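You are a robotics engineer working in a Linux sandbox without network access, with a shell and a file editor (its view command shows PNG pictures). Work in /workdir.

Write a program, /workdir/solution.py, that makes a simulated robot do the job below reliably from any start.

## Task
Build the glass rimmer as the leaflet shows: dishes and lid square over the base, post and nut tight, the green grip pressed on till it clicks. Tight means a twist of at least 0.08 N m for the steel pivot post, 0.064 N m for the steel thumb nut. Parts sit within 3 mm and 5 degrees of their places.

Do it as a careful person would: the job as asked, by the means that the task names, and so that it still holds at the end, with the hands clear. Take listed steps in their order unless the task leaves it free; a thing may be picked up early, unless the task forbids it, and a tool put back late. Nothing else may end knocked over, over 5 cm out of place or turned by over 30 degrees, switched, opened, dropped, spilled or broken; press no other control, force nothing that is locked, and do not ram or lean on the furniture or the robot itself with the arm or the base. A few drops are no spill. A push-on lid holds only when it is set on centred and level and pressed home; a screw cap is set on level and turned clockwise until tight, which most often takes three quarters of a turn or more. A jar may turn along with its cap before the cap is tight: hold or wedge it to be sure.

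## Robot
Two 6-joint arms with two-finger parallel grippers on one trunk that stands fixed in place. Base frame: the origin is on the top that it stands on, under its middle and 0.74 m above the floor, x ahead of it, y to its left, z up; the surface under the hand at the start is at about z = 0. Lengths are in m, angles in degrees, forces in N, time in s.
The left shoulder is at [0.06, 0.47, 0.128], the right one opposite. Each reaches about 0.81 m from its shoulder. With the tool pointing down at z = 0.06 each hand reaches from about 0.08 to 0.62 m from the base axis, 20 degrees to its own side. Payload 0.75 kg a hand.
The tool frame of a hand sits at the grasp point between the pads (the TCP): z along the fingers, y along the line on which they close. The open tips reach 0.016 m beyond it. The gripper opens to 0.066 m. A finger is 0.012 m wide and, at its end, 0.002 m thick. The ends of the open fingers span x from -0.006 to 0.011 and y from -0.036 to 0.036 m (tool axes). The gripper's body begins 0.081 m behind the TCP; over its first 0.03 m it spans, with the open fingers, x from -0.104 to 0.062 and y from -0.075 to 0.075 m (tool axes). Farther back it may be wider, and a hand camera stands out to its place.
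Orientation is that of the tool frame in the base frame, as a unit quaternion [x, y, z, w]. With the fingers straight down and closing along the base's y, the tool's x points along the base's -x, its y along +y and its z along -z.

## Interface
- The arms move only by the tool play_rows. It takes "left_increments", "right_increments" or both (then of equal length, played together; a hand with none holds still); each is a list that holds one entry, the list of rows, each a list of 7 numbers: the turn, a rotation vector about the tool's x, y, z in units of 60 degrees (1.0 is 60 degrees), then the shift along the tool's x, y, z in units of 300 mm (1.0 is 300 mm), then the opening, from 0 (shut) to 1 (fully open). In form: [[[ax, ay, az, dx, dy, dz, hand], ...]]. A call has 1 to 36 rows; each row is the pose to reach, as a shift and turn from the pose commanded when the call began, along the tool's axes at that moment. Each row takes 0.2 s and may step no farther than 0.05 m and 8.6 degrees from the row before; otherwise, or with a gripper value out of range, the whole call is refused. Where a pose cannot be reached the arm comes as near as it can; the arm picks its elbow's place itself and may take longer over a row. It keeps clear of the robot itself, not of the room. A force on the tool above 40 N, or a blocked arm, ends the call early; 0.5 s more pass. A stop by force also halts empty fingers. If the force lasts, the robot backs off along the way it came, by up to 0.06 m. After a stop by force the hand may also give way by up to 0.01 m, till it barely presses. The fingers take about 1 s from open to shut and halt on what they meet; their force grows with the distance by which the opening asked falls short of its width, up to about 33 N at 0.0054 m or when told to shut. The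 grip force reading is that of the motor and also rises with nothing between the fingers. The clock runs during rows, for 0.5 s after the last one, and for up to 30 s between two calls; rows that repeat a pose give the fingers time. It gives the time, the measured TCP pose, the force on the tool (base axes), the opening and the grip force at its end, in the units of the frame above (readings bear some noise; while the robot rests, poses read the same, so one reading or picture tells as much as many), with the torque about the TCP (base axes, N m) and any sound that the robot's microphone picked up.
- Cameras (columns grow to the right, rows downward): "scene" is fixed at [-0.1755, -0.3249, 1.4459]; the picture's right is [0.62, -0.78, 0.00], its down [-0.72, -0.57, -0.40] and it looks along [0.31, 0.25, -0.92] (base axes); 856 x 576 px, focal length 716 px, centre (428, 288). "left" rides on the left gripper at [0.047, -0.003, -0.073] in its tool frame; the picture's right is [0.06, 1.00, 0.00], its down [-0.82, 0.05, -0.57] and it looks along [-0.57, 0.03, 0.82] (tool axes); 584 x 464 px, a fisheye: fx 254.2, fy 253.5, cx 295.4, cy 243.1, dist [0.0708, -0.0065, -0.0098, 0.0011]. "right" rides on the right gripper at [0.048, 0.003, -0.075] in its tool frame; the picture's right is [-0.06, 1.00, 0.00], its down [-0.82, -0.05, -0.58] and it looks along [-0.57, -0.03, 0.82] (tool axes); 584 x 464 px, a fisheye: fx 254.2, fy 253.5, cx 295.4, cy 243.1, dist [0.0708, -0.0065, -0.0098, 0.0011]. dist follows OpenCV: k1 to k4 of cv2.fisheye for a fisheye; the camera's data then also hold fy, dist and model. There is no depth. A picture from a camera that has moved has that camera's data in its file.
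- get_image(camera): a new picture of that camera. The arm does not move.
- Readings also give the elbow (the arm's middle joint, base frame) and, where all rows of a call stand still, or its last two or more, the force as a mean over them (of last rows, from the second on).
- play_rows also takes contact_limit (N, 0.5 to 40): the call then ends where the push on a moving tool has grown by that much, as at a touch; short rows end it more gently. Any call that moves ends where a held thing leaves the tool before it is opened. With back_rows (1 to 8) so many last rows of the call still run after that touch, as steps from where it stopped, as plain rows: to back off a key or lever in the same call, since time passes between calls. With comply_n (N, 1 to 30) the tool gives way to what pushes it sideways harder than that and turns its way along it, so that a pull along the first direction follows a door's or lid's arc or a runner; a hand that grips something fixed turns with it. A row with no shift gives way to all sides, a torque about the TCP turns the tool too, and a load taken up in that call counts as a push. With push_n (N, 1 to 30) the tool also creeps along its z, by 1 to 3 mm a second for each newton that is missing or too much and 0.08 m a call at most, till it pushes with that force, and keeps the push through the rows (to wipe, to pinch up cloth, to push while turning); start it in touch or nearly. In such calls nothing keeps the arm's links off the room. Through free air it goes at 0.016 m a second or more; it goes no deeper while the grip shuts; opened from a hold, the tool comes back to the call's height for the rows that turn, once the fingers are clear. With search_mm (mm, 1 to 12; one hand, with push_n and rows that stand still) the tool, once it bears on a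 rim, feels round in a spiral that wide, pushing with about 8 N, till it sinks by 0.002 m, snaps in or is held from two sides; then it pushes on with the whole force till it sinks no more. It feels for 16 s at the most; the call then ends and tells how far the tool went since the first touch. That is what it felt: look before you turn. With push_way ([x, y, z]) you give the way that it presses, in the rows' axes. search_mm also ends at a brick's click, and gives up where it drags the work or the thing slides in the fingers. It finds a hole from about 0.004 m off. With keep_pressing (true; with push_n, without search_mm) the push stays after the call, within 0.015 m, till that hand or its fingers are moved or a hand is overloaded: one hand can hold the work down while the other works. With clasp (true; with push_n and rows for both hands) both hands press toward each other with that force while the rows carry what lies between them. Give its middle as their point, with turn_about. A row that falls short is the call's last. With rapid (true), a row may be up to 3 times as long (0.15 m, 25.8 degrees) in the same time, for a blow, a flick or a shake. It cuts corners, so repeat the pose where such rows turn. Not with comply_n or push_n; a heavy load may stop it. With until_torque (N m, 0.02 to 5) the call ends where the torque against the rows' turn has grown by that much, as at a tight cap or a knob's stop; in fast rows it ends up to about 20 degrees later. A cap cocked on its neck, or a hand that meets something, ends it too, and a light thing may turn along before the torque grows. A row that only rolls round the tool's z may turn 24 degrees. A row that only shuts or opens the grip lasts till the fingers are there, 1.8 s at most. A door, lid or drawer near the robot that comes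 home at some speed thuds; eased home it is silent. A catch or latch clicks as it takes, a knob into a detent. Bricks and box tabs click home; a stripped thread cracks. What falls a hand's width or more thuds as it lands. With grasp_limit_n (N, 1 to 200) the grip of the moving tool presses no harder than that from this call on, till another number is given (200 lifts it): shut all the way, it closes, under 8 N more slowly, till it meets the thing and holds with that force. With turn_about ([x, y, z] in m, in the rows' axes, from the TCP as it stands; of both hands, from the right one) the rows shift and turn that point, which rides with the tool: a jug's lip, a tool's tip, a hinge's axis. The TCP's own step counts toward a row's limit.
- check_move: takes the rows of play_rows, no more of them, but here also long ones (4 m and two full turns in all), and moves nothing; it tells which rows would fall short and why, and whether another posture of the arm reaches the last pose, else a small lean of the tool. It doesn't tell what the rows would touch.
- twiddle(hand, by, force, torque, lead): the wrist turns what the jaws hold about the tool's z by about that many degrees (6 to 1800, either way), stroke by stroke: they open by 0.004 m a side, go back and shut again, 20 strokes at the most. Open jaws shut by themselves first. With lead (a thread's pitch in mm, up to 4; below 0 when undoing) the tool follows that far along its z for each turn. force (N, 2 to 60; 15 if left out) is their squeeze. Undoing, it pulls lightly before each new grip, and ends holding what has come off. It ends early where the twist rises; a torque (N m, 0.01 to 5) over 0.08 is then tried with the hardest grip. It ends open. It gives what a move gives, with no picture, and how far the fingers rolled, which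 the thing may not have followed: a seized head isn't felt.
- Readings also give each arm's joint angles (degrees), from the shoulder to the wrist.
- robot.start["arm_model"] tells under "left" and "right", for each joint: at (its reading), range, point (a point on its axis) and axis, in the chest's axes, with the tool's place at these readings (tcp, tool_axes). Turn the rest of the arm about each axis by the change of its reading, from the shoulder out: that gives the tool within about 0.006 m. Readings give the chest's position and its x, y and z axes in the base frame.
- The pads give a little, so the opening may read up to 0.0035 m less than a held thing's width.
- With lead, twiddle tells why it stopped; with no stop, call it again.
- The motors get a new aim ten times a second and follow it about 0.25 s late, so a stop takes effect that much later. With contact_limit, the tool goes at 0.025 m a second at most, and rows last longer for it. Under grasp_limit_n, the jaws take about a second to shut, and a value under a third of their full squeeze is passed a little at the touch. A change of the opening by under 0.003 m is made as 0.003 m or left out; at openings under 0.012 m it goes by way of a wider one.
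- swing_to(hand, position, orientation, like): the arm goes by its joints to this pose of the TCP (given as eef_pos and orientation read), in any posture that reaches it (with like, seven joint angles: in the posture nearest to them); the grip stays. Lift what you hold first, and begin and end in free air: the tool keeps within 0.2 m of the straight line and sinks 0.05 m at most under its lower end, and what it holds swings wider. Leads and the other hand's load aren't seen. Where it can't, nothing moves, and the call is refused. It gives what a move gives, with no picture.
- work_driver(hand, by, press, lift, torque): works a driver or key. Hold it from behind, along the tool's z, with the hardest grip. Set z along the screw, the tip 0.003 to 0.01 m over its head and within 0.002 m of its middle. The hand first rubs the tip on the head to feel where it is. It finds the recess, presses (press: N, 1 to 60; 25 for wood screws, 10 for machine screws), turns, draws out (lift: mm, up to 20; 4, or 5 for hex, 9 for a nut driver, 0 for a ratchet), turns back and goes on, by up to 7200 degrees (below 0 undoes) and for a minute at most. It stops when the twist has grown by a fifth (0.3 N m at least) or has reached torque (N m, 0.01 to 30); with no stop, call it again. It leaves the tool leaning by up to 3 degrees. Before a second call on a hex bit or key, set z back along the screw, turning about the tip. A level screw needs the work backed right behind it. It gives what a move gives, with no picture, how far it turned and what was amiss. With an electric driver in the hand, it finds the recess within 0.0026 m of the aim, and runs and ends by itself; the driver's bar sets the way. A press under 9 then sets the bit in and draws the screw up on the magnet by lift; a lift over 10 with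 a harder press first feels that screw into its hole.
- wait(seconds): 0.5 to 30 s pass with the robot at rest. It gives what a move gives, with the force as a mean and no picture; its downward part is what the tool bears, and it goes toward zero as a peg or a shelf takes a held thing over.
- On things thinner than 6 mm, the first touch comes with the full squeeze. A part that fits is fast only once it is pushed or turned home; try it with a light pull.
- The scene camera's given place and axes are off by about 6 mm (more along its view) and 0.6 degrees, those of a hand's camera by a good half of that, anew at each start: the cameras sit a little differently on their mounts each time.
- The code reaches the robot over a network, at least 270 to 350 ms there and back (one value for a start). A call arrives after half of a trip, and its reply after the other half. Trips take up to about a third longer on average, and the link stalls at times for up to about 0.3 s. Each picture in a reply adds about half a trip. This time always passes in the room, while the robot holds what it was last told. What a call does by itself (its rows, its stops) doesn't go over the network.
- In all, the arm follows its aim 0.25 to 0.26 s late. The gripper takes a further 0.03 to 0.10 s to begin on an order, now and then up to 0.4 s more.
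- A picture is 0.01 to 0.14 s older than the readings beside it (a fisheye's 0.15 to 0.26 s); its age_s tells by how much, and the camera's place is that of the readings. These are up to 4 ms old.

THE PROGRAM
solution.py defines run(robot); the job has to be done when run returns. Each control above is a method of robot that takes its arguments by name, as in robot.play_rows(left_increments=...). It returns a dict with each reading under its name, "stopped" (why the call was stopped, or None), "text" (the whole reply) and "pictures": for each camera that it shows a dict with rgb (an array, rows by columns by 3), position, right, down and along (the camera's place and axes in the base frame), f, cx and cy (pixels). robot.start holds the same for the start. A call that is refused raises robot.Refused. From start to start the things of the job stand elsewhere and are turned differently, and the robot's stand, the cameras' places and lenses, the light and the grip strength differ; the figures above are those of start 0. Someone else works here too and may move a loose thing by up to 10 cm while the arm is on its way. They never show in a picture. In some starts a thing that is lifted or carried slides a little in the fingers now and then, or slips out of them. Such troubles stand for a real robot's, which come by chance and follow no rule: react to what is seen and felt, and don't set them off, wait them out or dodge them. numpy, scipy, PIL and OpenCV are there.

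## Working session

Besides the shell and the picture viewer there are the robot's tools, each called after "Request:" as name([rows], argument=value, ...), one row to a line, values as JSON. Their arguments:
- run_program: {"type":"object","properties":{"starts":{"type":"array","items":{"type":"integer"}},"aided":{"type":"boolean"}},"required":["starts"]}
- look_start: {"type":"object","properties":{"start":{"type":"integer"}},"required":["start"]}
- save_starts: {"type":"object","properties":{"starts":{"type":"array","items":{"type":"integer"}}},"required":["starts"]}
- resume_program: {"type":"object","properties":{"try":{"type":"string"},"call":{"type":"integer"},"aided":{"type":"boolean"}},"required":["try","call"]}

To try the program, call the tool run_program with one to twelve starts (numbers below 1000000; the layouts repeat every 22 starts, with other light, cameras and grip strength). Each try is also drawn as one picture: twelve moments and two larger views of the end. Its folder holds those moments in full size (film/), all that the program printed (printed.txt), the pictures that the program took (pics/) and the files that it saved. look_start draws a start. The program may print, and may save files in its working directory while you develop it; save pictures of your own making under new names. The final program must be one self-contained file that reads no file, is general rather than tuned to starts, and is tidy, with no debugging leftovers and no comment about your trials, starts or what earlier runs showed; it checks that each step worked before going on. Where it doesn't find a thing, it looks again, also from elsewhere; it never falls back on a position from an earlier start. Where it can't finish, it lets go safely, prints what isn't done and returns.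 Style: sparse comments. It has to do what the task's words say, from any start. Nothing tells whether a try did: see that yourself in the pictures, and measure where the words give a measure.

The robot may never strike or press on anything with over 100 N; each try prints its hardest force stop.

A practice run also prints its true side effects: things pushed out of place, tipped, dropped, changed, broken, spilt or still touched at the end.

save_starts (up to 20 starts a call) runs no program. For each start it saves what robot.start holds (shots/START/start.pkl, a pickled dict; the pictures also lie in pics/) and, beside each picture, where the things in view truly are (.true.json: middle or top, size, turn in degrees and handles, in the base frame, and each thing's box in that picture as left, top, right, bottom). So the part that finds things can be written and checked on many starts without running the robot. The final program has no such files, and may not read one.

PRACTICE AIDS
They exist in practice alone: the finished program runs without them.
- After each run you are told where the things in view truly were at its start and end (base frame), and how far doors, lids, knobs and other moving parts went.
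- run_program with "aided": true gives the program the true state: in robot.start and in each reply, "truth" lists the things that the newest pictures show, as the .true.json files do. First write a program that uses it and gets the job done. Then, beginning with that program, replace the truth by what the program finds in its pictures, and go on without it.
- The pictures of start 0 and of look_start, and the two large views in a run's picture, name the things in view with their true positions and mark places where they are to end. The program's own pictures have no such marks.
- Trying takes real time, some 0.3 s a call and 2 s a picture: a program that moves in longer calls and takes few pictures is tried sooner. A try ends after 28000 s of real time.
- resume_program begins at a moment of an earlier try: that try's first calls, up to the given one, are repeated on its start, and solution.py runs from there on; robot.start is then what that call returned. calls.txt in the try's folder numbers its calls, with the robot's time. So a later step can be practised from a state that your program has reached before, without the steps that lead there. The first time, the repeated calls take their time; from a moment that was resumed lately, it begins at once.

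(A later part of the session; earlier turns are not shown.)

```bash
cd /workdir && cat src/f_find.py src/g_plan.py
```

```text
# ---------------------------------------------------------------- finding parts in a picture

GOOD, FAIR = 0.47, 0.42


def search(shot, shape, T, doubt, blockers=(), starts=2):
    """Tries the shape all over the range of doubt round T and refines the best guesses."""
    spread, axes = np.linalg.eigh(doubt[:3, :3])
    pixel = norm(T[:3, 3] - shot.pose[:3, 3]) / shot.focal[0]
    reach = np.clip(3 * np.sqrt(spread), 1e-5, 0.03)
    step = max(2.5 * pixel, (reach.prod() / 250) ** (1 / 3))
    moves = lattice(*[(r, step) if r > step / 2 else (0, 1) for r in reach]) @ axes.T
    support = sweep(shot, shape, T, np.pad(moves, ((0, 0), (0, 3))), float(np.clip(round(0.7 * step / pixel), 2, 5)), blockers)
    fits = []
    for _ in range(starts):
        i = support.argmax()
        if support[i] >= 0:
            fits.append(refine(shot, shape, shifted(T, moves[i]), doubt, T, blockers, 2, (2.5, 1.4, 0.8)))
            support[np.linalg.norm(moves - moves[i], axis=1) < max(1.5 * step, 6 * pixel)] = -1
    fit = max(fits, key=lambda f: f.worth)
    if shape.lug and doubt[5, 5] > (2 * DEG) ** 2:
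        spins = lattice((min(np.pi, 3 * doubt[5, 5] ** 0.5), 2 * DEG)) * fit.pose[:3, 2]
        best = spins[sweep(shot, shape.lug, fit.pose, np.c_[0 * spins, spins], 2, blockers).argmax()]
        fits = fit, refine(shot, shape, nudged(fit.pose, np.r_[0, 0, 0, best]), doubt, T, blockers, 2, (2.5, 1.4, 0.8))
        fit = max(fits, key=lambda f: f.worth)
    fit = refine(shot, shape, fit.pose, doubt, T, blockers, 1.2)
    return refine(shot, shape, fit.pose, doubt, T, blockers)


def likeliest(shot, shape, poses, blockers):
    def support(T):
        keep, rows, uv, normal = visible_edges(shot, shape, T, blockers)
        return keep.any() and edge_support(shot, uv[keep], normal[keep], 2) @ rows[keep, 6] / (rows[keep, 6].sum() + 10)
    return max(poses, key=support)


def has_colour(shot, part, T):
    uv = shot.project(apply(T, part.core))
    uv = uv[shot.sees(uv)]
    if len(uv) < 6:
        return False
    r, g, b = np.median(sample(shot.rgb, uv), axis=0) + 4.0
    usual = np.median(shot.rgb[::8, ::8].mean(2)[shot.hidden[::8, ::8] == 0]) + 4
    values = np.log(r / g), np.log(g / b), (r + g + b) / 3 / usual
    return all(low <= v <= high for v, (low, high) in zip(values, COLOURS[part.colour]))


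def round_spots(shot, z, radii, step, blur):
    """Pixels at the middles of round outlines of these radii, seen as from straight above level z."""
    eye = shot.pose[:3, 3]
    reach = 1.3 * (eye[2] - z) + radii[-1]
    x, y = (np.arange(max(low, c - reach), min(high, c + reach), step) for c, (low, high) in zip(eye, AREA))
    if min(len(x), len(y)) < 20:
        return []
    uv = shot.project(np.stack(np.broadcast_arrays(x[:, None], y[None], z), -1))
    flat, seen = sample(shot.smooth(0.6), uv), cv2.erode(shot.sees(uv).astype(np.float32), np.ones((3, 3)))
    slope = cv2.Sobel(flat, -1, 0, 1, scale=0.25) + 1j * cv2.Sobel(flat, -1, 1, 0, scale=0.25)
    field = (slope ** 2).sum(2)
    field *= seen / (np.abs(field) + 80)
    n = int((radii[-1] + 2 * blur) / step)
    offset = np.arange(-n, n + 1)[:, None] + 1j * np.arange(-n, n + 1)
    gather = lambda image, kernel: cv2.filter2D(image.astype(np.float32), -1, kernel.astype(np.float32), borderType=0)
    best = np.zeros(seen.shape, np.float32)
    for radius in radii:
        ring = np.exp(-0.5 * ((np.abs(offset) * step - radius) / blur) ** 2)
        ring /= ring.sum()
        twice = ring * np.exp(2j * np.angle(offset))
        along = gather(field.real, twice.real) + gather(field.imag, twice.imag)
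        best = np.maximum(best, along / np.maximum(gather(seen, ring), 0.75))
    peaks = (best > 0.1) & (best == ndimage.maximum_filter(best, int(1.2 * radii[0] / step)))
    return list(uv[peaks][np.argsort(-best[peaks])][:14])


def postures(part):
    """The ways in which a part may lie: flat, leaning on something, on its side or on its head."""
    leans = [] if not part.small else [(90, 24)] if part.kind == "post" else [(28, 8), (52, 10), (88, 12)]
    leans += [(180, 1)] * (part.kind in ("nut", "grip"))
    return [np.eye(3)] + [rot(heading(2 * np.pi * k / n) * tilt * DEG) for tilt, n in leans for k in range(n)]


def recognise(shot, part, uv, ground, blockers=(), thorough=False):
    """Credible fits of the part with its middle at about that pixel, the best first."""
    def resting(R):
        lift = part.middle[2] * abs(R[2, 2]) + 0.9 * part.radius * norm(R[:2, 2])
        return frame(R, shot.on_level(uv, ground - 0.005 * norm(R[:2, 2]) + lift) - R @ part.middle)

    def best_shift(T):
        moves = np.pad(lattice((0.005, 0.0017), (0.005, 0.0017)), ((0, 0), (0, 4)))
        support = sweep(shot, part.shape, T, moves, 1.5, blockers)
        return support.max(), shifted(T, moves[support.argmax(), :3])

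    def fitted(T, tilt):
        return search(shot, part.shape, T, doubts(0.003, 0.005, tilt, 2 if part.eyed else tilt), blockers, 1)

    def credible(fit):
        closed = not part.small or closure(shot, part.shape, fit.pose, blockers) > (0.17 if part.kind == "post" else 0.24)
        return fit.score > GOOD and fit.seen > 0.55 and closed and has_colour(shot, part, fit.pose)

    flat, *others = map(resting, postures(part))
    if not has_colour(shot, part, flat):
        return []
    fits = [fitted(best_shift(flat)[1], 2.5 * DEG)]
    fits[0].worth += 0.04
    if thorough or not credible(fits[0]):
        fits += [fitted(T, 9 * DEG) for _, T in sorted(map(best_shift, others), key=lambda t: -t[0])[:5 if thorough else 2]]
    return sorted(filter(credible, fits), key=lambda f: -f.worth)


# ---------------------------------------------------------------- keeping clear

FINGER = np.array([(0.003, 0.002, 0.012, 0.004), (0.002, 0.005, 0.001, 0.007), (0, 0.01, -0.018, 0.013),
                   (-0.003, 0.016, -0.05, 0.021)])
BODY = np.array([(0.048, 0, -0.085, 0.022), (0, 0.058, -0.097, 0.02), (0, -0.058, -0.097, 0.02), (0, 0.025, -0.1, 0.025),
                 (0, -0.025, -0.1, 0.025), (-0.05, 0, -0.11, 0.028), (-0.097, 0, -0.115, 0.032), (0, 0, -0.15, 0.045),
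                 (0, 0, -0.2, 0.045)])
ARM_FOOT = np.array([(0, 0, z, 0.068) for z in (0.03, 0.08, 0.13)]
                    + [(*(heading(a) * 0.095), 0.01) for a in np.arange(24) * 15 * DEG])


def placed(T, balls):
    return np.c_[apply(T, balls[:, :3]), balls[:, 3]]


def hand_balls(width):
    finger = FINGER + (0, width / 2, 0, 0)
    return np.vstack([BODY, finger, finger * (1, -1, 1, 1)])


def apart(a, b):
    return float((cdist(a[:, :3], b[:, :3]) - a[:, 3:] - b[:, 3]).min())


def room(balls):
    """Distance to the side wall, the back wall, the leaflet's stand and the robot's own pole."""
    x, y, z, r = balls.T
    leaflet = np.maximum(0.88 * (0.51 + 0.55 * z - x), 0.15 - y)
    return float((np.min([AREA[1][1] - y, 0.67 - x, leaflet, np.hypot(x, y) - 0.045], axis=0) - r).min())


class Planner:
    """Chooses poses and ways that keep the hands and their loads clear of everything."""

    def __init__(self, arms, parts):
        self.arms, self.parts = arms, parts

    def obstacles(self, arm, ignore=(), margin=0.0):
        balls = [placed(upright(a.chain.points[0] * (1, 1, 0)), ARM_FOOT) for a in self.arms]
        balls += [placed(p.pose, p.balls) + (0, 0, 0, margin) for p in self.parts if not p.lost and p not in ignore]
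        return np.vstack(balls)

    def clearance(self, arm, q, obstacles, width, load=None):
        T = arm.tool(q)
        hand = placed(T, hand_balls(width))
        floor = (hand[:len(BODY), 2] - BODY[:, 3]).min() - 0.012
        reach = heading(q[0] * arm.chain.axes[0][2]) * np.sin(q[1]) + EZ * np.cos(q[1])
        balls = np.vstack([hand, np.r_[arm.chain.points[1] + 0.3 * reach, 0.05]] + ([] if load is None else [placed(T, load)]))
        return min(floor, room(balls), apart(balls, obstacles))

    def strain(self, arm, T, obstacles, width, load=None):
        """How awkward a pose is. Infinite if it is out of reach or touches something."""
        q = arm.solve(T)
        free = -1 if q is None else self.clearance(arm, q, obstacles, width, load)
        if free < 0:
            return np.inf
        beyond = lambda value, limit, scale: max(0, (value - limit * DEG) / (scale * DEG)) ** 2
        joints = beyond(abs(q[5]), 130, 30) + beyond(q[2], 125, 20) + beyond(-q[2], -45, 20) + beyond(-q[4], -35, 15)
        lean = np.pi - tilt_of(T)
        return 3 * max(0, 1 - free / 0.02) ** 2 + (lean / (30 * DEG)) ** 2 + joints + 3 * norm(T[:3, 3] - arm.chain.points[0])

    def near(self, point):
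        return [a for a in self.arms if norm((point - a.chain.points[0])[:2]) < 0.66]

    def hub(self, arm):
        return down((0.32, 0.3 * arm.sign, 0.21))

    def route(self, arm, goal):
        """Poses that lead up, across and down to the goal, no higher than need be."""
        held = arm.held
        load = placed(held.hold, held.balls) if held else None
        balls = np.vstack([hand_balls(arm.width)] + ([load] if held else []))
        obstacles = self.obstacles(arm, [held], 0.015)

        def raised(T, level):
            for U in (T, down(T[:3, 3], hand_yaw(T))):
                U = shifted(U, EZ * max(0, level - (placed(U, balls) @ (0, 0, 1, -1)).min()))
                if arm.solve(U) is not None:
                    return U
            return T

        def least(poses):
            legs = [arm.line(b, 0.4, begin=arm.solve(a)) for a, b in zip(poses, poses[1:])]
            return min(self.clearance(arm, q, obstacles, arm.width, load) for leg in legs for q in leg)

        best, hub = (-np.inf, [goal]), self.hub(arm)[:3, 3]
        for level in (0.055, 0.095, 0.14)[2 * self.parts[1].lost:]:
            a, b = raised(arm.tool(), level), raised(goal, level)
            for way in ([a, b], [a] + [raised(down(hub, hand_yaw(T)), level) for T in (a, b)] + [b])[:1 + (level > 0.1)]:
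                if all(arm.solve(T) is not None for T in way):
                    best = max(best, (least(way), way + [goal]), key=lambda option: option[0])
                    if best[0] > -0.002:
                        return best[1]
        return best[1]

    def viewpoint(self, part, yaw=None, arms=None):
        """An arm and a pose from which its camera sees the part from close by."""
        point, options = apply(part.pose, part.middle), []
        height = max(point[2] + (0.06 if part.small else 0.085), (placed(part.pose, part.balls) @ (0, 0, 1, 1)).max() + 0.04)
        for arm in arms or self.near(point):
            obstacles = self.obstacles(arm, margin=0.01)
            wanted = hand_yaw(arm.tool()) if yaw is None else yaw
            for turn, lean, up in product(np.arange(-5, 7) * 30 * DEG, (0, -20 * DEG, 20 * DEG), (0, 0.05)):
                T = down(point, wanted + turn, lean) @ frame(None, (0.01, 0, point[2] - height - up))
                cost = self.strain(arm, T, obstacles, FULL) + (0.3 if yaw is None else 2) * turn ** 2 + 20 * up
                options.append((cost, arm, T))
        return cheapest(options, f"no view of the {part.name}", Arm.may_go)

    def side_view(self, base):
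        """An arm and a pose from which its camera sees the whole stack, with the post behind it."""
        options = []
        for arm, turn, lean in product(self.arms, np.arange(-3, 4) * 10 * DEG, (10 * DEG, 18 * DEG)):
            yaw = yaw_of(base.pose) + turn
            T = down(base.pose[:3, 3] - heading(yaw) * 0.115 + EZ * 0.06, yaw, lean)
            options.append((self.strain(arm, T, self.obstacles(arm), FULL) + 4 * turn ** 2, arm, T))
        return cheapest(options, "no view of the rimmer's side")

    def grasp(self, part):
        """An arm and a way for it to take the part, if at all possible one in which it can be fitted."""
        options = []
        for arm in self.near(part.pose[:3, 3]):
            obstacles = self.obstacles(arm, [part] + [p for p in self.parts if p.fitted and on_axis(part, self.parts[0])])
            for way in grasps(part):
                cost = way.cost + self.strain(arm, way.tool(part), obstacles, way.opening)
                if cost < np.inf:
                    options.append((cost + self.strain(arm, way.tool(part, 0.05), obstacles, way.opening), arm, way))
        allowed = lambda arm, way: arm.may_go(way.tool(part)) and arm.may_go(way.tool(part, 0.05))
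        return cheapest(options, f"no way to take the {part.name}", allowed)

    def rest(self, arm):
        """A tool pose that sets the held part on a free place: upright if the hand can do that, else on its side."""
        part, options = arm.held, []
        obstacles, load = self.obstacles(arm, [part], 0.012), placed(part.hold, part.balls)
        level = np.arctan2(-part.hold[0, 2], -part.hold[2, 2])
        leans = [0] if abs(part.hold[1, 2]) > 0.7 else level + np.array([0, 90, -90] if part.small else [0]) * DEG
        for yaw, lean in product(np.arange(12) * 30 * DEG, leans):
            T = down((0, 0, 0), yaw, lean)
            pose = T @ part.hold
            lying = pose[2, 2] < 0.5
            for x, y in product((0.44, 0.4, 0.48, 0.3, 0.2), (0.04, 0, 0.08, -0.05)) if T[2, 2] < -0.2 else ():
                at = np.array([x, y * arm.sign, 0.0005])
                U = shifted(T, at - (pose[0, 3], pose[1, 3], lowest(part, pose)))
                facing = pose[:3, 2 * lying] @ unit(arm.chain.points[0] - at)
                on_board = np.abs(placed(U, load)[:, 1]).max() > 0.125
                cost = 30 * lying + 3 * (1 - facing) * (lying or part.eyed) + 50 * on_board
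                options.append((cost + self.strain(arm, U, obstacles, 0.045, load), U))
        return cheapest(options, f"no place to set the {part.name} down")[0]

    def drag(self, base, goal):
        """An arm and a way to take the base by its wall and slide it to the goal."""
        options = []
        for arm, way in product(self.arms, grasps(base)):
            obstacles, ends = self.obstacles(arm, [base]), (base.pose @ way.local, goal @ way.local)
            cost = sum(self.strain(arm, T, obstacles, way.opening) for T in ends)
            if cost < np.inf:
                hold, begin = inv(way.local), arm.solve(ends[0])
                path = arm.line(ends[1], 1, hold[:3, 3], begin)
                free = min(self.clearance(arm, q, obstacles, 0.01, placed(hold, base.balls)) for q in path[::2])
                options.append((cost + abs(path[-1][5] - begin[5]) + 500 * max(0, 0.01 - free), arm, way))
        return cheapest(options, "no way to slide the base")

    def prop(self, arm, base):
        """A tool pose with the shut fingers on the base's floor, leaning away from the post."""
        obstacles, options = self.obstacles(arm, [base]), []
        for turn, lean in product(np.arange(5) * 15, (35, 30)):
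            T = down(apply(base.pose, (-0.007, 0, 0.007)), yaw_of(base.pose) + np.pi + turn * DEG * arm.sign, -lean * DEG)
            T = T @ frame(None, -TIP)
            options.append((self.strain(arm, T, obstacles, 0) + abs(turn - 45) / 15 + (35 - lean) / 2, T))
        return cheapest(options, "no way to hold the base")[0]


def lowest(part, pose):
    return apply(pose, part.shape.edges[:, :3])[:, 2].min()


def cheapest(options, complaint, allowed=lambda *choice: True):
    for cost, *choice in sorted(options, key=lambda option: option[0])[:60]:
        if cost < np.inf and allowed(*choice):
            return choice
    raise Trouble(complaint)


def on_axis(part, base):
    point = apply(part.pose, PIVOT * part.eyed)
    return norm((point - apply(base.pose, PIVOT))[:2]) < 0.01


class Grasp:
    """The fingers close over a point of the part, which lies so deep between them and is that thick."""

    def __init__(self, point, yaw, bite, thickness, lean=0.0, direct=True, roll=0.0):
        self.local = down(point, yaw, lean) @ frame(rot(EX * roll)) @ frame(None, (-0.002, 0, bite - TIP[2]))
        self.point, self.thickness, self.opening = point, thickness, thickness + 0.018
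        self.direct, self.cost = direct, (lean / (20 * DEG)) ** 2 if direct else 30 + abs(lean) + 20 * abs(roll)

    def tool(self, part, back=0.0):
        """The fingertips stay above what the part lies on, or leans on."""
        T = part.pose @ self.local
        leaning = part.small and 15 * DEG < tilt_of(part.pose) < 70 * DEG
        short = lowest(part, part.pose) + (0.0105 if leaning else 0.001) - apply(T, BLADE[:2])[:, 2].min()
        return T @ frame(None, (0, 0, -back - max(0, short) / max(0.5, -T[2, 2])))


def grasps(part):
    up = part.pose[2, :3]
    round_about = np.arctan2(up[1], up[0]) * part.small + np.arange(24) * 15 * DEG
    walls = lambda r, z, bite, thickness, direct: [
        Grasp(heading(a) * r + EZ * z, a + side, bite, thickness, 0, direct)
        for a in round_about[2:-1] for side in (np.pi / 2, -np.pi / 2)]
    if part.kind == "sponge":
        return walls(0.039, 0.014, 0.0045, 0.026, True)
    if part.eyed:
        ring = [Grasp(PIVOT + EZ * 0.005, np.pi, 0.0035, 2 * EYE)] * (part.kind != "base")
        if part.kind == "lid":
            return ring + [Grasp(EZ * 0.012, a, 0.006, 0.0216, 0, False) for a in round_about]
        return ring + walls(0.0586, part.height - 0.005, 0.008, 0.004, False)
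    z, bite, thickness = WAISTS[part.kind]
    ways = [Grasp(EZ * z, a, bite + 0.003 * abs(np.sin(lean)), thickness, lean, abs(lean) < 21 * DEG)
            for a in round_about for lean in np.arange(-18, 18) * 10 * DEG]
    if part.kind != "post":
        ways += [Grasp(part.middle, a, 0.004, part.height, 0, False, roll) for a in round_about for roll in (90 * DEG, -90 * DEG)]
    upward = lambda way: up @ way.local[:3, :3]
    return [w for w in ways if abs(upward(w)[1]) < 0.15 and upward(w)[2] < -np.cos((25 if up[2] > 0.98 else 52) * DEG)]


WAISTS = {"spacer": (0.006, 0.003, 0.026), "nut": (0.0105, 0.004, 0.03), "grip": (0.013, 0.006, 0.028),
          "post": (0.078, 0.009, 0.014)}
```

```bash
cd /workdir && cat src/h_hands.py
```

```text
# ---------------------------------------------------------------- looking, taking and setting down

# Hand places (y mirrored for the right arm) and headings from which the cameras cover the table.
STATIONS = [((0.27, 0.06, 0.18), 0), ((0.36, 0.28, 0.18), -100), ((0.38, 0.3, 0.18), 20), ((0.35, 0.35, 0.18), 140),
            ((0.26, 0.2, 0.18), 160), ((0.42, 0.08, 0.18), -20), ((0.24, 0.08, 0.18), -120)]
NUDGE = doubts(0.008, 0, 0, 9 * DEG)


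class Hands:
    """What both arms can do with a loose part."""

    def __init__(self, robot):
        self.robot = robot
        self.arms = [Arm(robot, side) for side in ("left", "right")]
        self.parts = rimmer_parts()
        self.base, self.post, self.lid = self.parts[0], self.parts[1], self.parts[9]
        self.map, self.plan = Map(self.arms, self.parts), Planner(self.arms, self.parts)
        self.propping = None

    def go(self, arm, goal):
        for T in self.plan.route(arm, goal):
            d = gap(arm.tool(), T)
            if norm(d[:3]) > 0.004 or norm(d[3:]) > 2 * DEG:
                arm.move(T, 0.2 if norm(d[:2]) > 0.05 else 0.1)

    def park(self, arm):
        if norm(gap(arm.tool(), self.plan.hub(arm))[:3]) > 0.03:
            self.go(arm, self.plan.hub(arm))

    def travel(self, arm, goal):
        for other in self.arms:
            if other not in (arm, self.propping):
                self.park(other)
        self.go(arm, goal)

    def blockers(self, part, ignore=()):
        close = lambda p: part.lost or norm((p.pose - part.pose)[:2, 3]) < 0.16
        return [(p.shape, p.pose) for p in self.parts if p is not part and p not in ignore and not p.lost and close(p)]

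    def track(self, shot, part, alone=False):
        """Corrects the map by the part's outline, the base's with all that is on it. False if it isn't near its place."""
        members = [part] + [p for p in self.parts if p.fitted and part is self.base and not alone]
        whole = Shape()
        whole.lug = part.shape.lug
        for member in members:
            whole.join(member.shape, inv(part.pose) @ member.pose)
        blockers, doubt = self.blockers(part, members), self.map.doubt(shot.arm, part)
        fit = search(shot, whole, part.pose, doubt, blockers)
        if fit.score < GOOD or fit.worth < fit.score - 0.03:
            wider = search(shot, whole, part.pose, doubt + NUDGE, blockers)
            if wider.score > max(GOOD, fit.score + 0.04) and wider.seen > 0.25:
                self.map.loosen(part, NUDGE)
                fit = wider
        if fit.score < FAIR:
            return False
        if len(members) == 1:
            self.map.absorb(shot, part, fit)
        else:
            self.track_each(shot, members, inv(shot.pose) @ fit.pose @ inv(part.pose))
        return True

    def track_each(self, shot, members, to_camera):
        for part, seen in [(p, to_camera @ p.pose) for p in members]:
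            fit = search(shot, part.shape, shot.pose @ seen, self.map.own_doubt(part), self.blockers(part), 1)
            part.seen = fit.score > FAIR or has_colour(shot, part, fit.pose)
            if fit.score > FAIR and part.kind != "spacer":
                self.map.absorb(shot, part, fit)

    def refit(self, shot):
        """Finds how the held part lies in the fingers, in which it may have slid."""
        part, tool = shot.arm.held, shot.arm.tool()
        axes = lever(part.pose[:3, 3] - apply(tool, TIP)) @ np.kron(np.eye(2), tool[:3, :3])
        shows = np.repeat([1, 0.1 if part.shape.fillet else 1], 3)
        firm, slid = (search(shot, part.shape, part.pose, axes @ np.diag(np.square(shows * d)) @ axes.T, self.blockers(part))
                      for d in ((0.001, 0.0004, 0.001, 0.01, 0.02, 0.02), (0.004, 0.001, 0.004, 0.04, 0.15, 0.1)))
        fit = slid if slid.score > firm.score + 0.04 else firm
        if fit.score > FAIR:
            part.pose, part.hold = fit.pose, inv(tool) @ fit.pose
        elif fit.score < 0.25 or not has_colour(shot, part, part.pose):
            self.lose(shot.arm)

    def look(self, arm, part=None, refit=True):
        """Takes a picture, and follows what is held and that part in it."""
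        shot = self.map.shoot(arm)
        if arm.held and arm.width < 0.0005:
            self.lose(arm)
        if arm.held and refit and not arm.held.soft:
            self.refit(shot)
        if part and not self.track(shot, part):
            raise Trouble(f"the {part.name} isn't where it was")
        return shot

    def note(self, shot, part, fit):
        """Enters a newly recognised part in the map."""
        at, flat = fit.pose[:3, 3], tilt_of(fit.pose) < 11 * DEG
        if part is self.base:
            self.map.put(part, upright(at * (1, 1, 0), yaw_of(fit.pose)), doubts(0.03, 0.0002, 0.002, 0.3))
        elif part.small and flat:
            self.map.put(part, upright(at), doubts(0.03, 0.004, 0.5 * DEG, 0.5 * DEG))
        elif part.small and abs(fit.pose[2, 2]) < 0.3:
            axis = unit(fit.pose[:3, 2] * (1, 1, 0))
            pose = turned(fit.pose, swing(fit.pose[:3, 2], axis), apply(fit.pose, part.middle))
            self.map.put(part, pose, doubts(0.03, 0.004, 0.5 * DEG, 6 * DEG))
        else:
            self.map.put(part, fit.pose, doubts(0.03, 0.004, (6 if part.small else 3) * DEG, 6 * DEG))
        self.map.absorb(shot, part, fit)
        for other in self.parts:
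            if other.small and not (other.lost or other.fitted or part.small):
                other.lost = apart(placed(other.pose, other.balls), placed(part.pose, part.balls)) < -0.015

    def scan(self, shot):
        """Searches a picture for all parts whose places aren't known."""
        for small, settings in ((False, (0.026, (0.052, 0.056, 0.06), 0.002, 0.002)), (True, (0.02, (0.012, 0.0145), 0.001, 0.0015))):
            for uv in round_spots(shot, *settings):
                wanted = {p.name: p for p in self.parts if p.small == small and p.lost}
                if wanted and not self.taken(shot, uv, small):
                    rivals = {self.base.name: self.base, self.lid.name: self.lid} if not small else {}
                    fits = [(fit.worth, fit, p) for p in {**rivals, **wanted}.values()
                            for fit in recognise(shot, p, uv, 0 if p is self.base else 0.008)[:1]]
                    _, fit, part = max(fits, key=lambda f: f[0], default=(0, None, None))
                    if part and part.lost and room(placed(fit.pose, part.balls)) > -0.02:
                        self.note(shot, part, fit)

    def taken(self, shot, uv, small):
        known = [placed(p.pose, p.balls if small else np.array([(0, 0, 0.01, 0.03 * (not p.small))])) for p in self.parts if not p.lost]
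        balls = np.vstack(known + [np.zeros(4)])
        miss = np.linalg.norm(np.cross(balls[:, :3] - shot.pose[:3, 3], shot.rays(uv)), axis=1)
        return (miss < balls[:, 3] + 0.005 * small).any()

    def survey(self, arm, station):
        (x, y, z), yaw = station
        arm.open(FULL)
        self.travel(arm, down((x, y * arm.sign, z), yaw * DEG * arm.sign))
        shot = self.map.shoot(arm)
        for part in self.parts:
            if not (part.lost or part.small or part.fitted) and norm((part.pose - shot.pose)[:2, 3]) < 0.2:
                self.track(shot, part)
        self.scan(shot)

    def find(self, part):
        """Looks from one station after another, beginning near where the part was last seen."""
        last = HOME if part.pose is None else part.pose
        distance = lambda arm, station: norm(np.multiply(station[0][:2], (1, arm.sign)) - last[:2, 3])
        for arm, station in sorted(product(self.arms, STATIONS), key=lambda option: distance(*option)):
            if not part.lost:
                return
            self.survey(arm, station)
        if part.lost:
            raise Trouble(f"the {part.name} is nowhere to be seen")

    def inspect(self, part):
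        """Makes sure from close by where and how the part lies, and searches for it if it is gone."""
        for _ in range(4):
            self.find(part)
            arm, T = self.plan.viewpoint(part)
            shot, fits = self.close_up(arm, T, part)
            if part.small and (not fits or tilt_of(fits[0].pose) > 11 * DEG):
                first = shot
                shot, more = self.close_up(*self.plan.viewpoint(part, hand_yaw(T) + np.pi, [arm]), part)
                again = lambda picture, fit: search(picture, part.shape, fit.pose, doubts(0.002, 0.002, 4 * DEG, 4 * DEG), self.blockers(part), 1)
                both = [(f, again(first, f)) for f in more] + [(again(shot, f), f) for f in fits]
                both = [pair for pair in both if pair[0].score > FAIR]
                merit = lambda pair: pair[0].score + pair[1].score + 0.05 * (tilt_of(pair[0].pose) < 11 * DEG)
                fits = [pair[0] for pair in sorted(both, key=merit, reverse=True)]
            if fits:
                return self.note(shot, part, fits[0])
            part.lost = True
            self.scan(shot)
        raise Trouble(f"the {part.name} can't be made out")

    def close_up(self, arm, T, part):
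        arm.open(FULL)
        self.travel(arm, T)
        shot = self.map.shoot(arm)
        uv, ground = shot.project(apply(part.pose, part.middle)), lowest(part, part.pose)
        radii, step = ((0.012, 0.0145), 0.001) if part.small else ((part.radius,), 0.002)
        level = apply(part.pose, part.middle)[2]
        off = lambda spot: norm(shot.on_level(spot, level) - shot.on_level(uv, level))
        for spot in [s for s in round_spots(shot, level, radii, step, 0.002) if off(s) < 0.02][:1] + [uv]:
            fits = recognise(shot, part, spot, ground, self.blockers(part), True)
            if fits:
                break
        return shot, fits

    def align(self, arm, aim, mark, within=0.001, point=(0, 0, 0)):
        """Takes the tool to a pose that depends on what the camera sees, till it is there."""
        for _ in range(4):
            if norm(gap(arm.tool(), aim())[:3]) > 0.005:
                arm.move(aim(), 0.05)
            arm.settle(aim(), within, point=point)
            self.look(arm, mark)
            miss = apply(aim(), point) - apply(arm.tool(), point)
            if norm(miss[:2]) < 1.4 * within and abs(miss[2]) < 0.002:
                return

    def take(self, arm, part, way, mark=None):
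        mark = mark or part
        arm.open(max(way.opening, 0.04))
        self.travel(arm, way.tool(part, 0.05))
        self.look(arm, mark)
        arm.open(way.opening)
        arm.move(way.tool(part, 0.02), 0.06)
        self.look(arm, mark)
        self.align(arm, lambda: way.tool(part), mark)
        arm.shut(6 if part.soft else 200)
        if not way.thickness - (0.012 if part.soft else 0.005) < arm.width < way.thickness + 0.002:
            raise Trouble(f"the fingers missed the {part.name}")
        part.fitted = False
        arm.held, part.hold = part, inv(arm.tool()) @ part.pose
        part.hold[1, 3] -= apply(part.hold, way.point)[1]

    def pick(self, part):
        """Lifts the part. If it can't be taken the way it is to be fitted, it is first set down elsewhere."""
        for _ in range(4):
            arm, way = self.plan.grasp(part)
            self.take(arm, part, way)
            self.look(arm)
            arm.rise(0.03, 0.04)
            self.look(arm)
            if way.direct:
                return arm
            self.set_down(arm)
            self.inspect(part)
        raise Trouble(f"the {part.name} won't lie so that it can be taken")

    def set_down(self, arm):
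        T = self.plan.rest(arm)
        self.travel(arm, shifted(T, EZ * 0.025))
        self.look(arm)
        T = shifted(arm.tool(), -EZ * lowest(arm.held, arm.held.pose))
        arm.push(T, 0.03)
        arm.push(shifted(T, EZ * (T[2, 3] - arm.tool()[2, 3])))
        self.let_go(arm, 0.018)
        self.withdraw(arm)

    def let_go(self, arm, slack):
        part, arm.held = arm.held, None
        self.map.put(part, arm.tool() @ part.hold, doubts(0.002, 0.002, 0.02, 0.04))
        arm.open(arm.width + slack)

    def withdraw(self, arm, by=0.04):
        arm.move(arm.tool() @ frame(None, (0, 0, -by)), 0.06)

    def lose(self, arm):
        part, arm.held = arm.held, None
        part.pose, part.lost = arm.tool() @ part.hold, True
        raise Trouble(f"the {part.name} is no longer in the fingers")
```

```bash
cd /workdir && cat src/i_job.py src/z_run.py
```

```text
# ---------------------------------------------------------------- the job

HOME = upright((0.282, 0, 0), np.pi)
STUD_TOP, SHOULDER, POST_TOP, PEG_TOP = 0.018, 0.1, 0.1145, 0.118
SHOVE = doubts(0.0012, 0, 0, 0.6 * DEG)


def swivel(part, angle):
    """The doubt of a dish or the lid that may have swung round the post by so much."""
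    turn = lever(-part.pose[:3, :3] @ PIVOT)[:, 5:] * angle * part.eyed
    return turn @ turn.T


class Job(Hands):

    def prepare(self):
        """Finds the parts, and each arm's errors from several views of the base."""
        for arm in self.arms:
            if not self.map.fit_mount(arm, self.robot.start["pictures"][arm.side]):
                self.park(arm)
                self.map.fit_mount(arm, arm.picture())
        for arm in self.arms[::-1]:
            self.survey(arm, STATIONS[0])
            for yaw, z in ((50, 0.08), (-45, 0.15), (-125, 0.07)):
                self.find(self.base)
                yaw *= DEG * arm.sign
                T = down(self.base.pose[:3, 3] + EZ * z - heading(yaw) * 0.04, yaw)
                out = (T[:3, 3] - arm.chain.points[0]) * (1, 1, 0)
                self.travel(arm, shifted(T, -unit(out) * max(0, norm(out) - 0.56)))
                self.base.lost = not self.track(self.map.shoot(arm), self.base)
            for station in STATIONS[1:5]:
                self.survey(arm, station)

    def centre_base(self):
        """Slides the base to where both arms reach the post well, with its lug towards the robot."""
        for _ in range(4):
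            self.inspect(self.base)
            miss = gap(self.base.pose, HOME)
            if norm(miss[:2]) < 0.025 and abs(miss[5]) < 15 * DEG:
                return
            arm, way = self.plan.drag(self.base, HOME)
            self.take(arm, self.base, way)
            arm.move(shifted(HOME @ inv(self.base.hold), EZ * 0.001), 0.06, self.base.hold[:3, 3])
            self.let_go(arm, 0.02)
            arm.rise(0.04)
        raise Trouble("the base won't slide to the middle")

    def place(self, part, z):
        """The part's pose on the rimmer, with its underside at that height."""
        base, yaw = self.base.pose, yaw_of(self.base.pose)
        if part.kind in ("sponge", "grip"):
            at = (self.lid.pose if part.kind == "grip" else base)[:3, 3]
        else:
            at = apply(self.post.pose, EZ * z) if self.post.fitted else apply(base, PIVOT)
        return upright(np.r_[at[:2], z] - heading(yaw) * ARM_LENGTH * part.eyed, yaw)

    def offset(self, part, z):
        """How far the part's hole is from its place at that height."""
        return apply(part.pose, PIVOT * part.eyed) - apply(self.place(part, z), PIVOT * part.eyed)

    def skew(self, part):
        return wrap(yaw_of(part.pose) - yaw_of(self.base.pose))

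    def holding(self, arm, z, turn=0.0):
        """The tool pose that has the held part there, with the camera on the lug's side or so far round."""
        place = self.place(arm.held, z)
        T = place @ inv(arm.held.hold)
        return T if arm.held.eyed else turned(T, EZ * (yaw_of(place) + np.pi + turn - hand_yaw(T)), place[:3, 3])

    def height(self, arm):
        return apply(arm.tool() @ arm.held.hold, PIVOT * arm.held.eyed)[2]

    def view_rimmer(self, arm, z):
        arm.open(FULL)
        self.travel(arm, down(np.r_[apply(self.base.pose, PIVOT)[:2], z], yaw_of(self.base.pose) + np.pi))
        self.map.loosen(self.base, SHOVE)
        return self.look(arm, self.base)

    def bring(self, arm, z, turn=0.0):
        """Carries the held part over its place and looks for the rimmer there."""
        self.map.loosen(self.base, SHOVE)
        self.travel(arm, self.holding(arm, z, turn))
        self.look(arm, self.base)

    def hover(self, arm, z, within, aside=np.zeros(3)):
        point = apply(arm.held.hold, PIVOT * arm.held.eyed)
        self.align(arm, lambda: shifted(self.holding(arm, z), -aside), self.base, within, point)

    def mate(self, arm, top, within=0.0007, clear=0.0027):
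        """Lowers the held part's hole over what ends at that height. If it catches, lifts it and aims anew."""
        drift = np.zeros(3)
        for attempt in range(9):
            aside = drift + heading(attempt * 2.4) * 0.0006 * np.sqrt(max(0, attempt - 1))
            self.hover(arm, top + clear, within, aside)
            before = arm.tool() @ arm.held.hold
            arm.push(shifted(self.holding(arm, top - 0.009), -aside))
            drift = np.clip(0.7 * gap(before, arm.tool() @ arm.held.hold)[:3] * (1, 1, 0), -0.0015, 0.0015)
            self.map.loosen(self.base, SHOVE)
            if self.height(arm) < top - 0.002:
                return
            arm.rise(top + clear - self.height(arm), 0.03)
        raise Trouble(f"the {arm.held.name} won't go on")

    def fix(self, part, z, slack=0.0005):
        """Checks that the part lies on the rimmer at about that height, and lets it ride with the base."""
        miss, place = self.offset(part, z), self.place(part, z)
        if norm(miss[:2]) > 0.008 or abs(miss[2]) > 0.005:
            raise Trouble(f"the {part.name} doesn't sit in its place")
        pose = turned(place, EZ * self.skew(part) * part.eyed, apply(place, PIVOT))
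        self.map.put(part, pose, doubts(0.0003, slack, 0.2 * DEG, 0.2 * DEG) + swivel(part, 1.5 * DEG), fitted=True)

    def check(self, arm, part):
        self.map.loosen(self.base, SHOVE)
        self.look(arm, self.base)
        if not part.seen:
            raise Trouble(f"the {part.name} isn't to be seen in its place")

    def on_rimmer(self, part):
        """Looks whether a part that was last known over its place has stayed there, and notes where."""
        if part.pose is None or norm(self.offset(part, 0)[:2]) > 0.03:
            return False
        part.lost, part.fitted = True, False
        shot = self.view_rimmer(self.arms[part.kind != "spacer"], 0.15)
        blockers = self.blockers(part)
        heights = {"post": (0.0075, 0.01, 0.013), "nut": (0.101, 0.1045, 0.108), "grip": (0.108, 0.113),
                   "spacer": (part.seat, SHOULDER)}.get(part.kind, (part.seat,))
        guesses = [(self.place(part, z), doubts(0.0015, 0.001, DEG, DEG)) for z in heights]
        if not part.small:
            spins = np.arange(-30, 30) * 6 * DEG if part.eyed else [0]
            poses = [turned(self.place(part, z), EZ * a, apply(self.base.pose, PIVOT))
                     for z in np.arange(part.seat, SHOULDER if part.eyed else 0.02, 0.008) for a in spins]
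            guesses.append((likeliest(shot, part.shape, poses, blockers), doubts(0.005, 0.006, 5 * DEG, 4 * DEG)))
        fits = [search(shot, part.shape, T, doubt, blockers) for T, doubt in guesses]
        fits = [fit for fit in fits if fit.score > GOOD and has_colour(shot, part, fit.pose)]
        if fits:
            fit = max(fits, key=lambda f: f.worth)
            self.map.put(part, fit.pose, doubts(0.001, 0.001, DEG, DEG), fitted=True)
        return bool(fits)

    def screw(self, arm, part, tips, thickness, squeeze):
        """Turns the part stroke by stroke with the fingertips at that height, till the fingers slip on it."""
        def around():
            T = down(self.place(part, tips)[:3, 3], hand_yaw(arm.tool()))
            return T @ frame(None, (-0.0005, 0, -TIP[2]))

        arm.open(thickness + 0.013)
        arm.move(around(), 0.04)
        idle = np.mean([arm.roll(6 * DEG) for _ in range(13)][1:])
        for _ in range(12):
            arm.roll(-150 * DEG - arm.rolled())
            self.map.loosen(self.base, SHOVE)
            self.map.loosen(part, doubts(0, 0.001, 0, 0))
            self.align(arm, around, self.base)
            arm.shut(squeeze)
            if abs(arm.width - thickness + 0.001) > 0.003:
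                raise Trouble(f"the fingers missed the {part.name}")
            tight = False
            while arm.rolled() < 100 * DEG and not tight:
                tight = arm.roll(45 * DEG) > idle + 0.06 and np.mean([arm.roll(6 * DEG) for _ in range(9)]) > idle + 0.09
            arm.open(thickness + 0.013)
            if tight:
                self.check(arm, part)
                if part.pose[2, 3] < part.seat + 0.003:
                    return self.fix(part, part.seat)
        raise Trouble(f"the {part.name} doesn't get tight")

    def prop_base(self, arm):
        self.propping = arm
        self.go(arm, shifted(self.plan.prop(arm, self.base), EZ * 0.06))
        self.look(arm, self.base)
        arm.open(0)
        T = self.plan.prop(arm, self.base)
        arm.move(shifted(T, EZ * 0.012), 0.06)
        arm.push(shifted(T, -EZ * 0.008))
        self.map.loosen(self.base, 3 * SHOVE)

    def free_base(self):
        arm, self.propping = self.propping, None
        if arm:
            arm.rise(0.05)

    def fit_post(self, post, there):
        arm = self.plan.grasp(post)[0]
        self.view_rimmer(arm, 0.14 if there else 0.105)
        if not there:
            arm = self.pick(post)
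        self.go(arm, shifted(self.plan.hub(arm), EZ * 0.02))
        self.prop_base(self.arms[arm is self.arms[0]])
        if there:
            self.view_rimmer(arm, 0.14)
        else:
            self.bring(arm, 0.05)
            self.mate(arm, STUD_TOP, 0.001, 0.006)
            self.let_go(arm, 0.012)
        self.fix(post, min(post.pose[2, 3], STUD_TOP - 0.005), 0.002)
        self.check(arm, post)
        self.screw(arm, post, 0.078, 0.014, 200)
        arm.rise(0.06)
        self.park(arm)
        self.free_base()

    def fit_sponge(self, sponge, there):
        arm, sponge.fitted = self.arms[1], False
        if not there:
            arm = self.pick(sponge)
            obstacles = self.plan.obstacles(arm, [sponge, self.base], 0.01)
            turn, = cheapest([(self.plan.strain(arm, self.holding(arm, sponge.seat, a), obstacles, 0.035), a)
                              for a in np.arange(24) * 15 * DEG], "no way to lay the sponge in")
            self.bring(arm, 0.05, turn)
            self.align(arm, lambda: self.holding(arm, 0.031, turn), self.base)
            arm.move(self.holding(arm, sponge.seat + 0.003, turn), 0.03)
            self.let_go(arm, 0.029 - arm.width)
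            arm.rise(0.04)
        self.centre_sponge(arm, sponge)

    def centre_sponge(self, arm, sponge):
        """Spreads the fingers in the sponge's hole till it lies in the middle of the base."""
        for _ in range(5):
            arm.open(FULL)
            self.travel(*self.plan.viewpoint(sponge, arms=[arm]))
            self.map.loosen(sponge, doubts(0.003, 0.002, DEG, 0))
            self.map.loosen(self.base, SHOVE)
            self.track(self.look(arm, sponge), self.base)
            miss = self.offset(sponge, sponge.seat)
            if norm(miss[:2]) < 0.0018 and miss[2] < 0.005:
                return self.fix(sponge, sponge.seat + 0.002, 0.001)
            obstacles = self.plan.obstacles(arm, [sponge, self.base], 0.003)
            inside = lambda yaw: down(self.base.pose[:3, 3] + EZ * 0.016, yaw) @ frame(None, -TIP)
            across = np.arctan2(miss[1], miss[0]) + np.pi / 2
            yaw, = cheapest([(self.plan.strain(arm, inside(across + a + b), obstacles, 0.04) + 9 * b * b, across + a + b)
                             for a in (0, np.pi) for b in (0, 0.3, -0.3, 0.6, -0.6)], "no way to centre the sponge")
            arm.open(0.02)
            self.travel(arm, shifted(inside(yaw), EZ * 0.03))
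            self.align(arm, lambda: inside(yaw), self.base)
            arm.open(0.041)
            arm.open(0.025)
            arm.rise(0.04)
        raise Trouble("the sponge won't lie in the middle")

    def take_again(self, part):
        arm, way = self.plan.grasp(part)
        self.take(arm, part, way, self.base)
        return arm

    def fit_ring(self, part, there):
        """Threads a dish, a spacer or the lid on the post."""
        if there:
            arm = self.take_again(part)
            arm.move(self.holding(arm, self.height(arm) + 0.002), 0.03, apply(part.hold, PIVOT * part.eyed))
        else:
            arm = self.pick(part)
            self.bring(arm, 0.135)
            self.mate(arm, POST_TOP, 0.0015, 0.0035)
        if self.height(arm) > SHOULDER - 0.003:
            self.mate(arm, SHOULDER)
        if self.height(arm) > part.seat + 0.008:
            arm.push(self.holding(arm, part.seat + 0.005), 0.04)
        self.look(arm, self.base, refit=False)
        arm.push(self.holding(arm, part.seat - 0.001))
        self.let_go(arm, 0.014)
        self.fix(part, part.seat)
        self.square(arm, part)
        arm.rise(0.135 - arm.tool()[2, 3])

    def square(self, arm, part):
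        """Swings a dish by its ring till it is over the base."""
        for _ in range(5):
            self.check(arm, part)
            if not part.eyed or abs(self.skew(part)) < 0.7 * DEG:
                return
            arm.shut()
            before, pivot = arm.tool(), apply(part.pose, PIVOT)
            arm.settle(turned(before, -EZ * self.skew(part), pivot), 0.002, 0.003, 0.4 * DEG)
            part.pose = turned(part.pose, EZ * gap(before, arm.tool())[5], pivot)
            self.fix(part, part.seat)
            arm.open(0.043)

    def fit_nut(self, nut, there):
        arm = self.arms[0]
        if there:
            self.view_rimmer(arm, 0.15)
        else:
            arm = self.pick(nut)
            self.bring(arm, 0.14)
            self.mate(arm, POST_TOP)
            self.let_go(arm, 0.012)
        self.fix(nut, min(nut.pose[2, 3], POST_TOP - 0.0065), 0.002)
        self.check(arm, nut)
        self.screw(arm, nut, nut.seat + 0.008, 0.03, 12)
        arm.rise(0.04)

    def fit_grip(self, grip, there):
        """Sets the grip on its peg and presses it home with the shut fingertips."""
        arm = self.arms[1]
        if not there:
            arm = self.pick(grip)
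            self.map.loosen(self.lid, swivel(self.lid, DEG))
            self.bring(arm, 0.15)
            arm.clicked = False
            self.mate(arm, PEG_TOP)
            self.let_go(arm, 0.016)
            arm.rise(0.035)
        self.fix(grip, grip.pose[2, 3], 0.002)
        above = lambda z: down(self.place(grip, grip.seat + grip.height + z)[:3, 3], yaw_of(self.base.pose) + np.pi) @ frame(None, -TIP)
        self.travel(arm, above(0.03))
        self.check(arm, grip)
        if not arm.clicked:
            arm.open(0)
            arm.move(above(0.014), 0.05)
            arm.settle(above(0.014), 0.0015, 0.003)
            arm.push(above(-0.002))
            arm.press()
            arm.rise(0.04)
        if not arm.clicked:
            raise Trouble("the grip doesn't click")
        self.fix(grip, grip.seat, 0.001)

    def measure_skews(self):
        """Looks along the lug at the stack's two sides, to see how far each layer has swung."""
        arm, T = self.plan.side_view(self.base)
        arm.open(FULL)
        self.travel(arm, T)
        self.map.loosen(self.base, SHOVE)
        shot = self.look(arm)
        if not (self.track(shot, self.base, alone=True) or self.track(shot, self.base)):
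            raise Trouble("the rimmer isn't where it was")
        layers, angles = [p for p in self.parts if p.eyed], np.arange(-75, 76) * 0.2 * DEG
        ray, support = unit((self.base.pose - shot.pose)[:3, 3] * (1, 1, 0)), []
        for part in layers:
            sides = part.shape if part is self.lid else Shape().tube(0, 0, RIM, 0.002, part.height - 0.002, 14)
            T = self.place(part, part.seat)
            moves = np.array([gap(T, turned(T, EZ * a, apply(T, PIVOT))) for a in angles])
            support.append([sweep(shot, sides, shifted(T, ray * d), moves, 1) for d in np.arange(-6, 7) * 0.001])
        support = np.array(support)
        best = angles[support[:, support.max(2).sum(0).argmax()].argmax(1)]
        for part, angle in zip(layers[1:], best[1:] - best[0]):
            part.pose = turned(part.pose, EZ * (angle - self.skew(part)), apply(part.pose, PIVOT))
            self.fix(part, part.seat)
        self.parts[-1].pose = self.place(self.parts[-1], self.parts[-1].seat)
        return layers[1:]

    def nudge(self, part, short):
        """Pushes a layer back with the straight edge of the shut fingers. Returns how far short of square it stopped."""
        inward = yaw_of(self.base.pose) + np.sign(self.skew(part)) * np.pi / 2
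        clear = 0.012 + ARM_LENGTH * max(abs(self.skew(p)) for p in self.parts if p.eyed)

        def beside(distance):
            at = self.base.pose[:3, 3] - heading(inward) * (RIM + distance) + EZ * (part.seat + min(0.008, part.height - 0.009))
            return down(at, inward, 20 * DEG) @ frame(None, -np.array(BLADE[0]))

        arm, = cheapest([(self.plan.strain(a, beside(clear + 0.01), self.plan.obstacles(a), 0), a) for a in self.arms],
                        f"no way to nudge the {part.name}")
        left = lambda: heading(inward) @ (apply(beside(0), BLADE[0]) - apply(arm.tool(), BLADE[0]))
        arm.open(FULL)
        self.travel(arm, beside(clear + 0.02))
        self.look(arm, self.base)
        arm.open(0)
        arm.move(beside(clear), 0.04)
        arm.move(beside(short + 0.0015), 0.01)
        for _ in range(6):
            if left() > short + 0.0005:
                arm.creep(heading(inward) * 0.7 * (left() - short))
        reached = left()
        arm.move(beside(clear + 0.02), 0.05)
        self.map.loosen(self.base, SHOVE)
        return reached

    def square_up(self):
        """Nudges the layers square from the bottom up. What a nudge leaves over tells how far the next must go."""
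        short = {1: 0.003, -1: 0.003}
        layers = self.measure_skews()
        for _ in range(14):
            part = next((p for p in layers if abs(self.skew(p)) > 1.1 * DEG), None)
            if not part:
                return
            side = np.sign(self.skew(part))
            reached = self.nudge(part, short[side])
            self.measure_skews()
            short[side] = np.clip(reached - side * self.skew(part) * ARM_LENGTH, -0.004, 0.006)
        raise Trouble(f"the {part.name} won't lie square")

    def fit(self, part):
        if part is self.base:
            self.centre_base()
        else:
            there = self.on_rimmer(part)
            if not there:
                self.inspect(part)
            steps = {"post": self.fit_post, "sponge": self.fit_sponge, "nut": self.fit_nut, "grip": self.fit_grip}
            steps.get(part.kind, self.fit_ring)(part, there)
        part.done = True

    def recover(self):
        """Gets both hands empty and clear after a step has gone wrong."""
        for arm in self.arms:
            if arm is self.propping:
                continue
            if arm.held is self.base:
                self.let_go(arm, 0.02)
            if arm.held:
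                arm.send([arm.command] * 4)
                self.look(arm)
                self.set_down(arm)
            arm.open(max(arm.grip * FULL, min(FULL, arm.width + 0.014)))
            self.park(arm)
        self.free_base()

    def attempt(self, step, *arguments):
        for attempt in range(8):
            try:
                if attempt:
                    self.recover()
                return step(*arguments)
            except (Trouble, self.robot.Refused) as trouble:
                print(f"Trouble: {trouble}.")
        raise Trouble("a step failed again and again")

    def build(self):
        if self.base.pose is None:
            self.attempt(self.prepare)
        for part in self.parts:
            if not part.done:
                self.attempt(self.fit, part)
        self.attempt(self.square_up)


def run(robot):
    job = Job(robot)
    try:
        job.build()
        print("The rimmer is built.")
    except Trouble:
        print("Not done:", ", ".join([p.name for p in job.parts if not p.done] + ["squaring the dishes and the lid"]))
    try:
        job.attempt(job.recover)
    except Trouble:
        print("The hands couldn't be drawn clear.")
```

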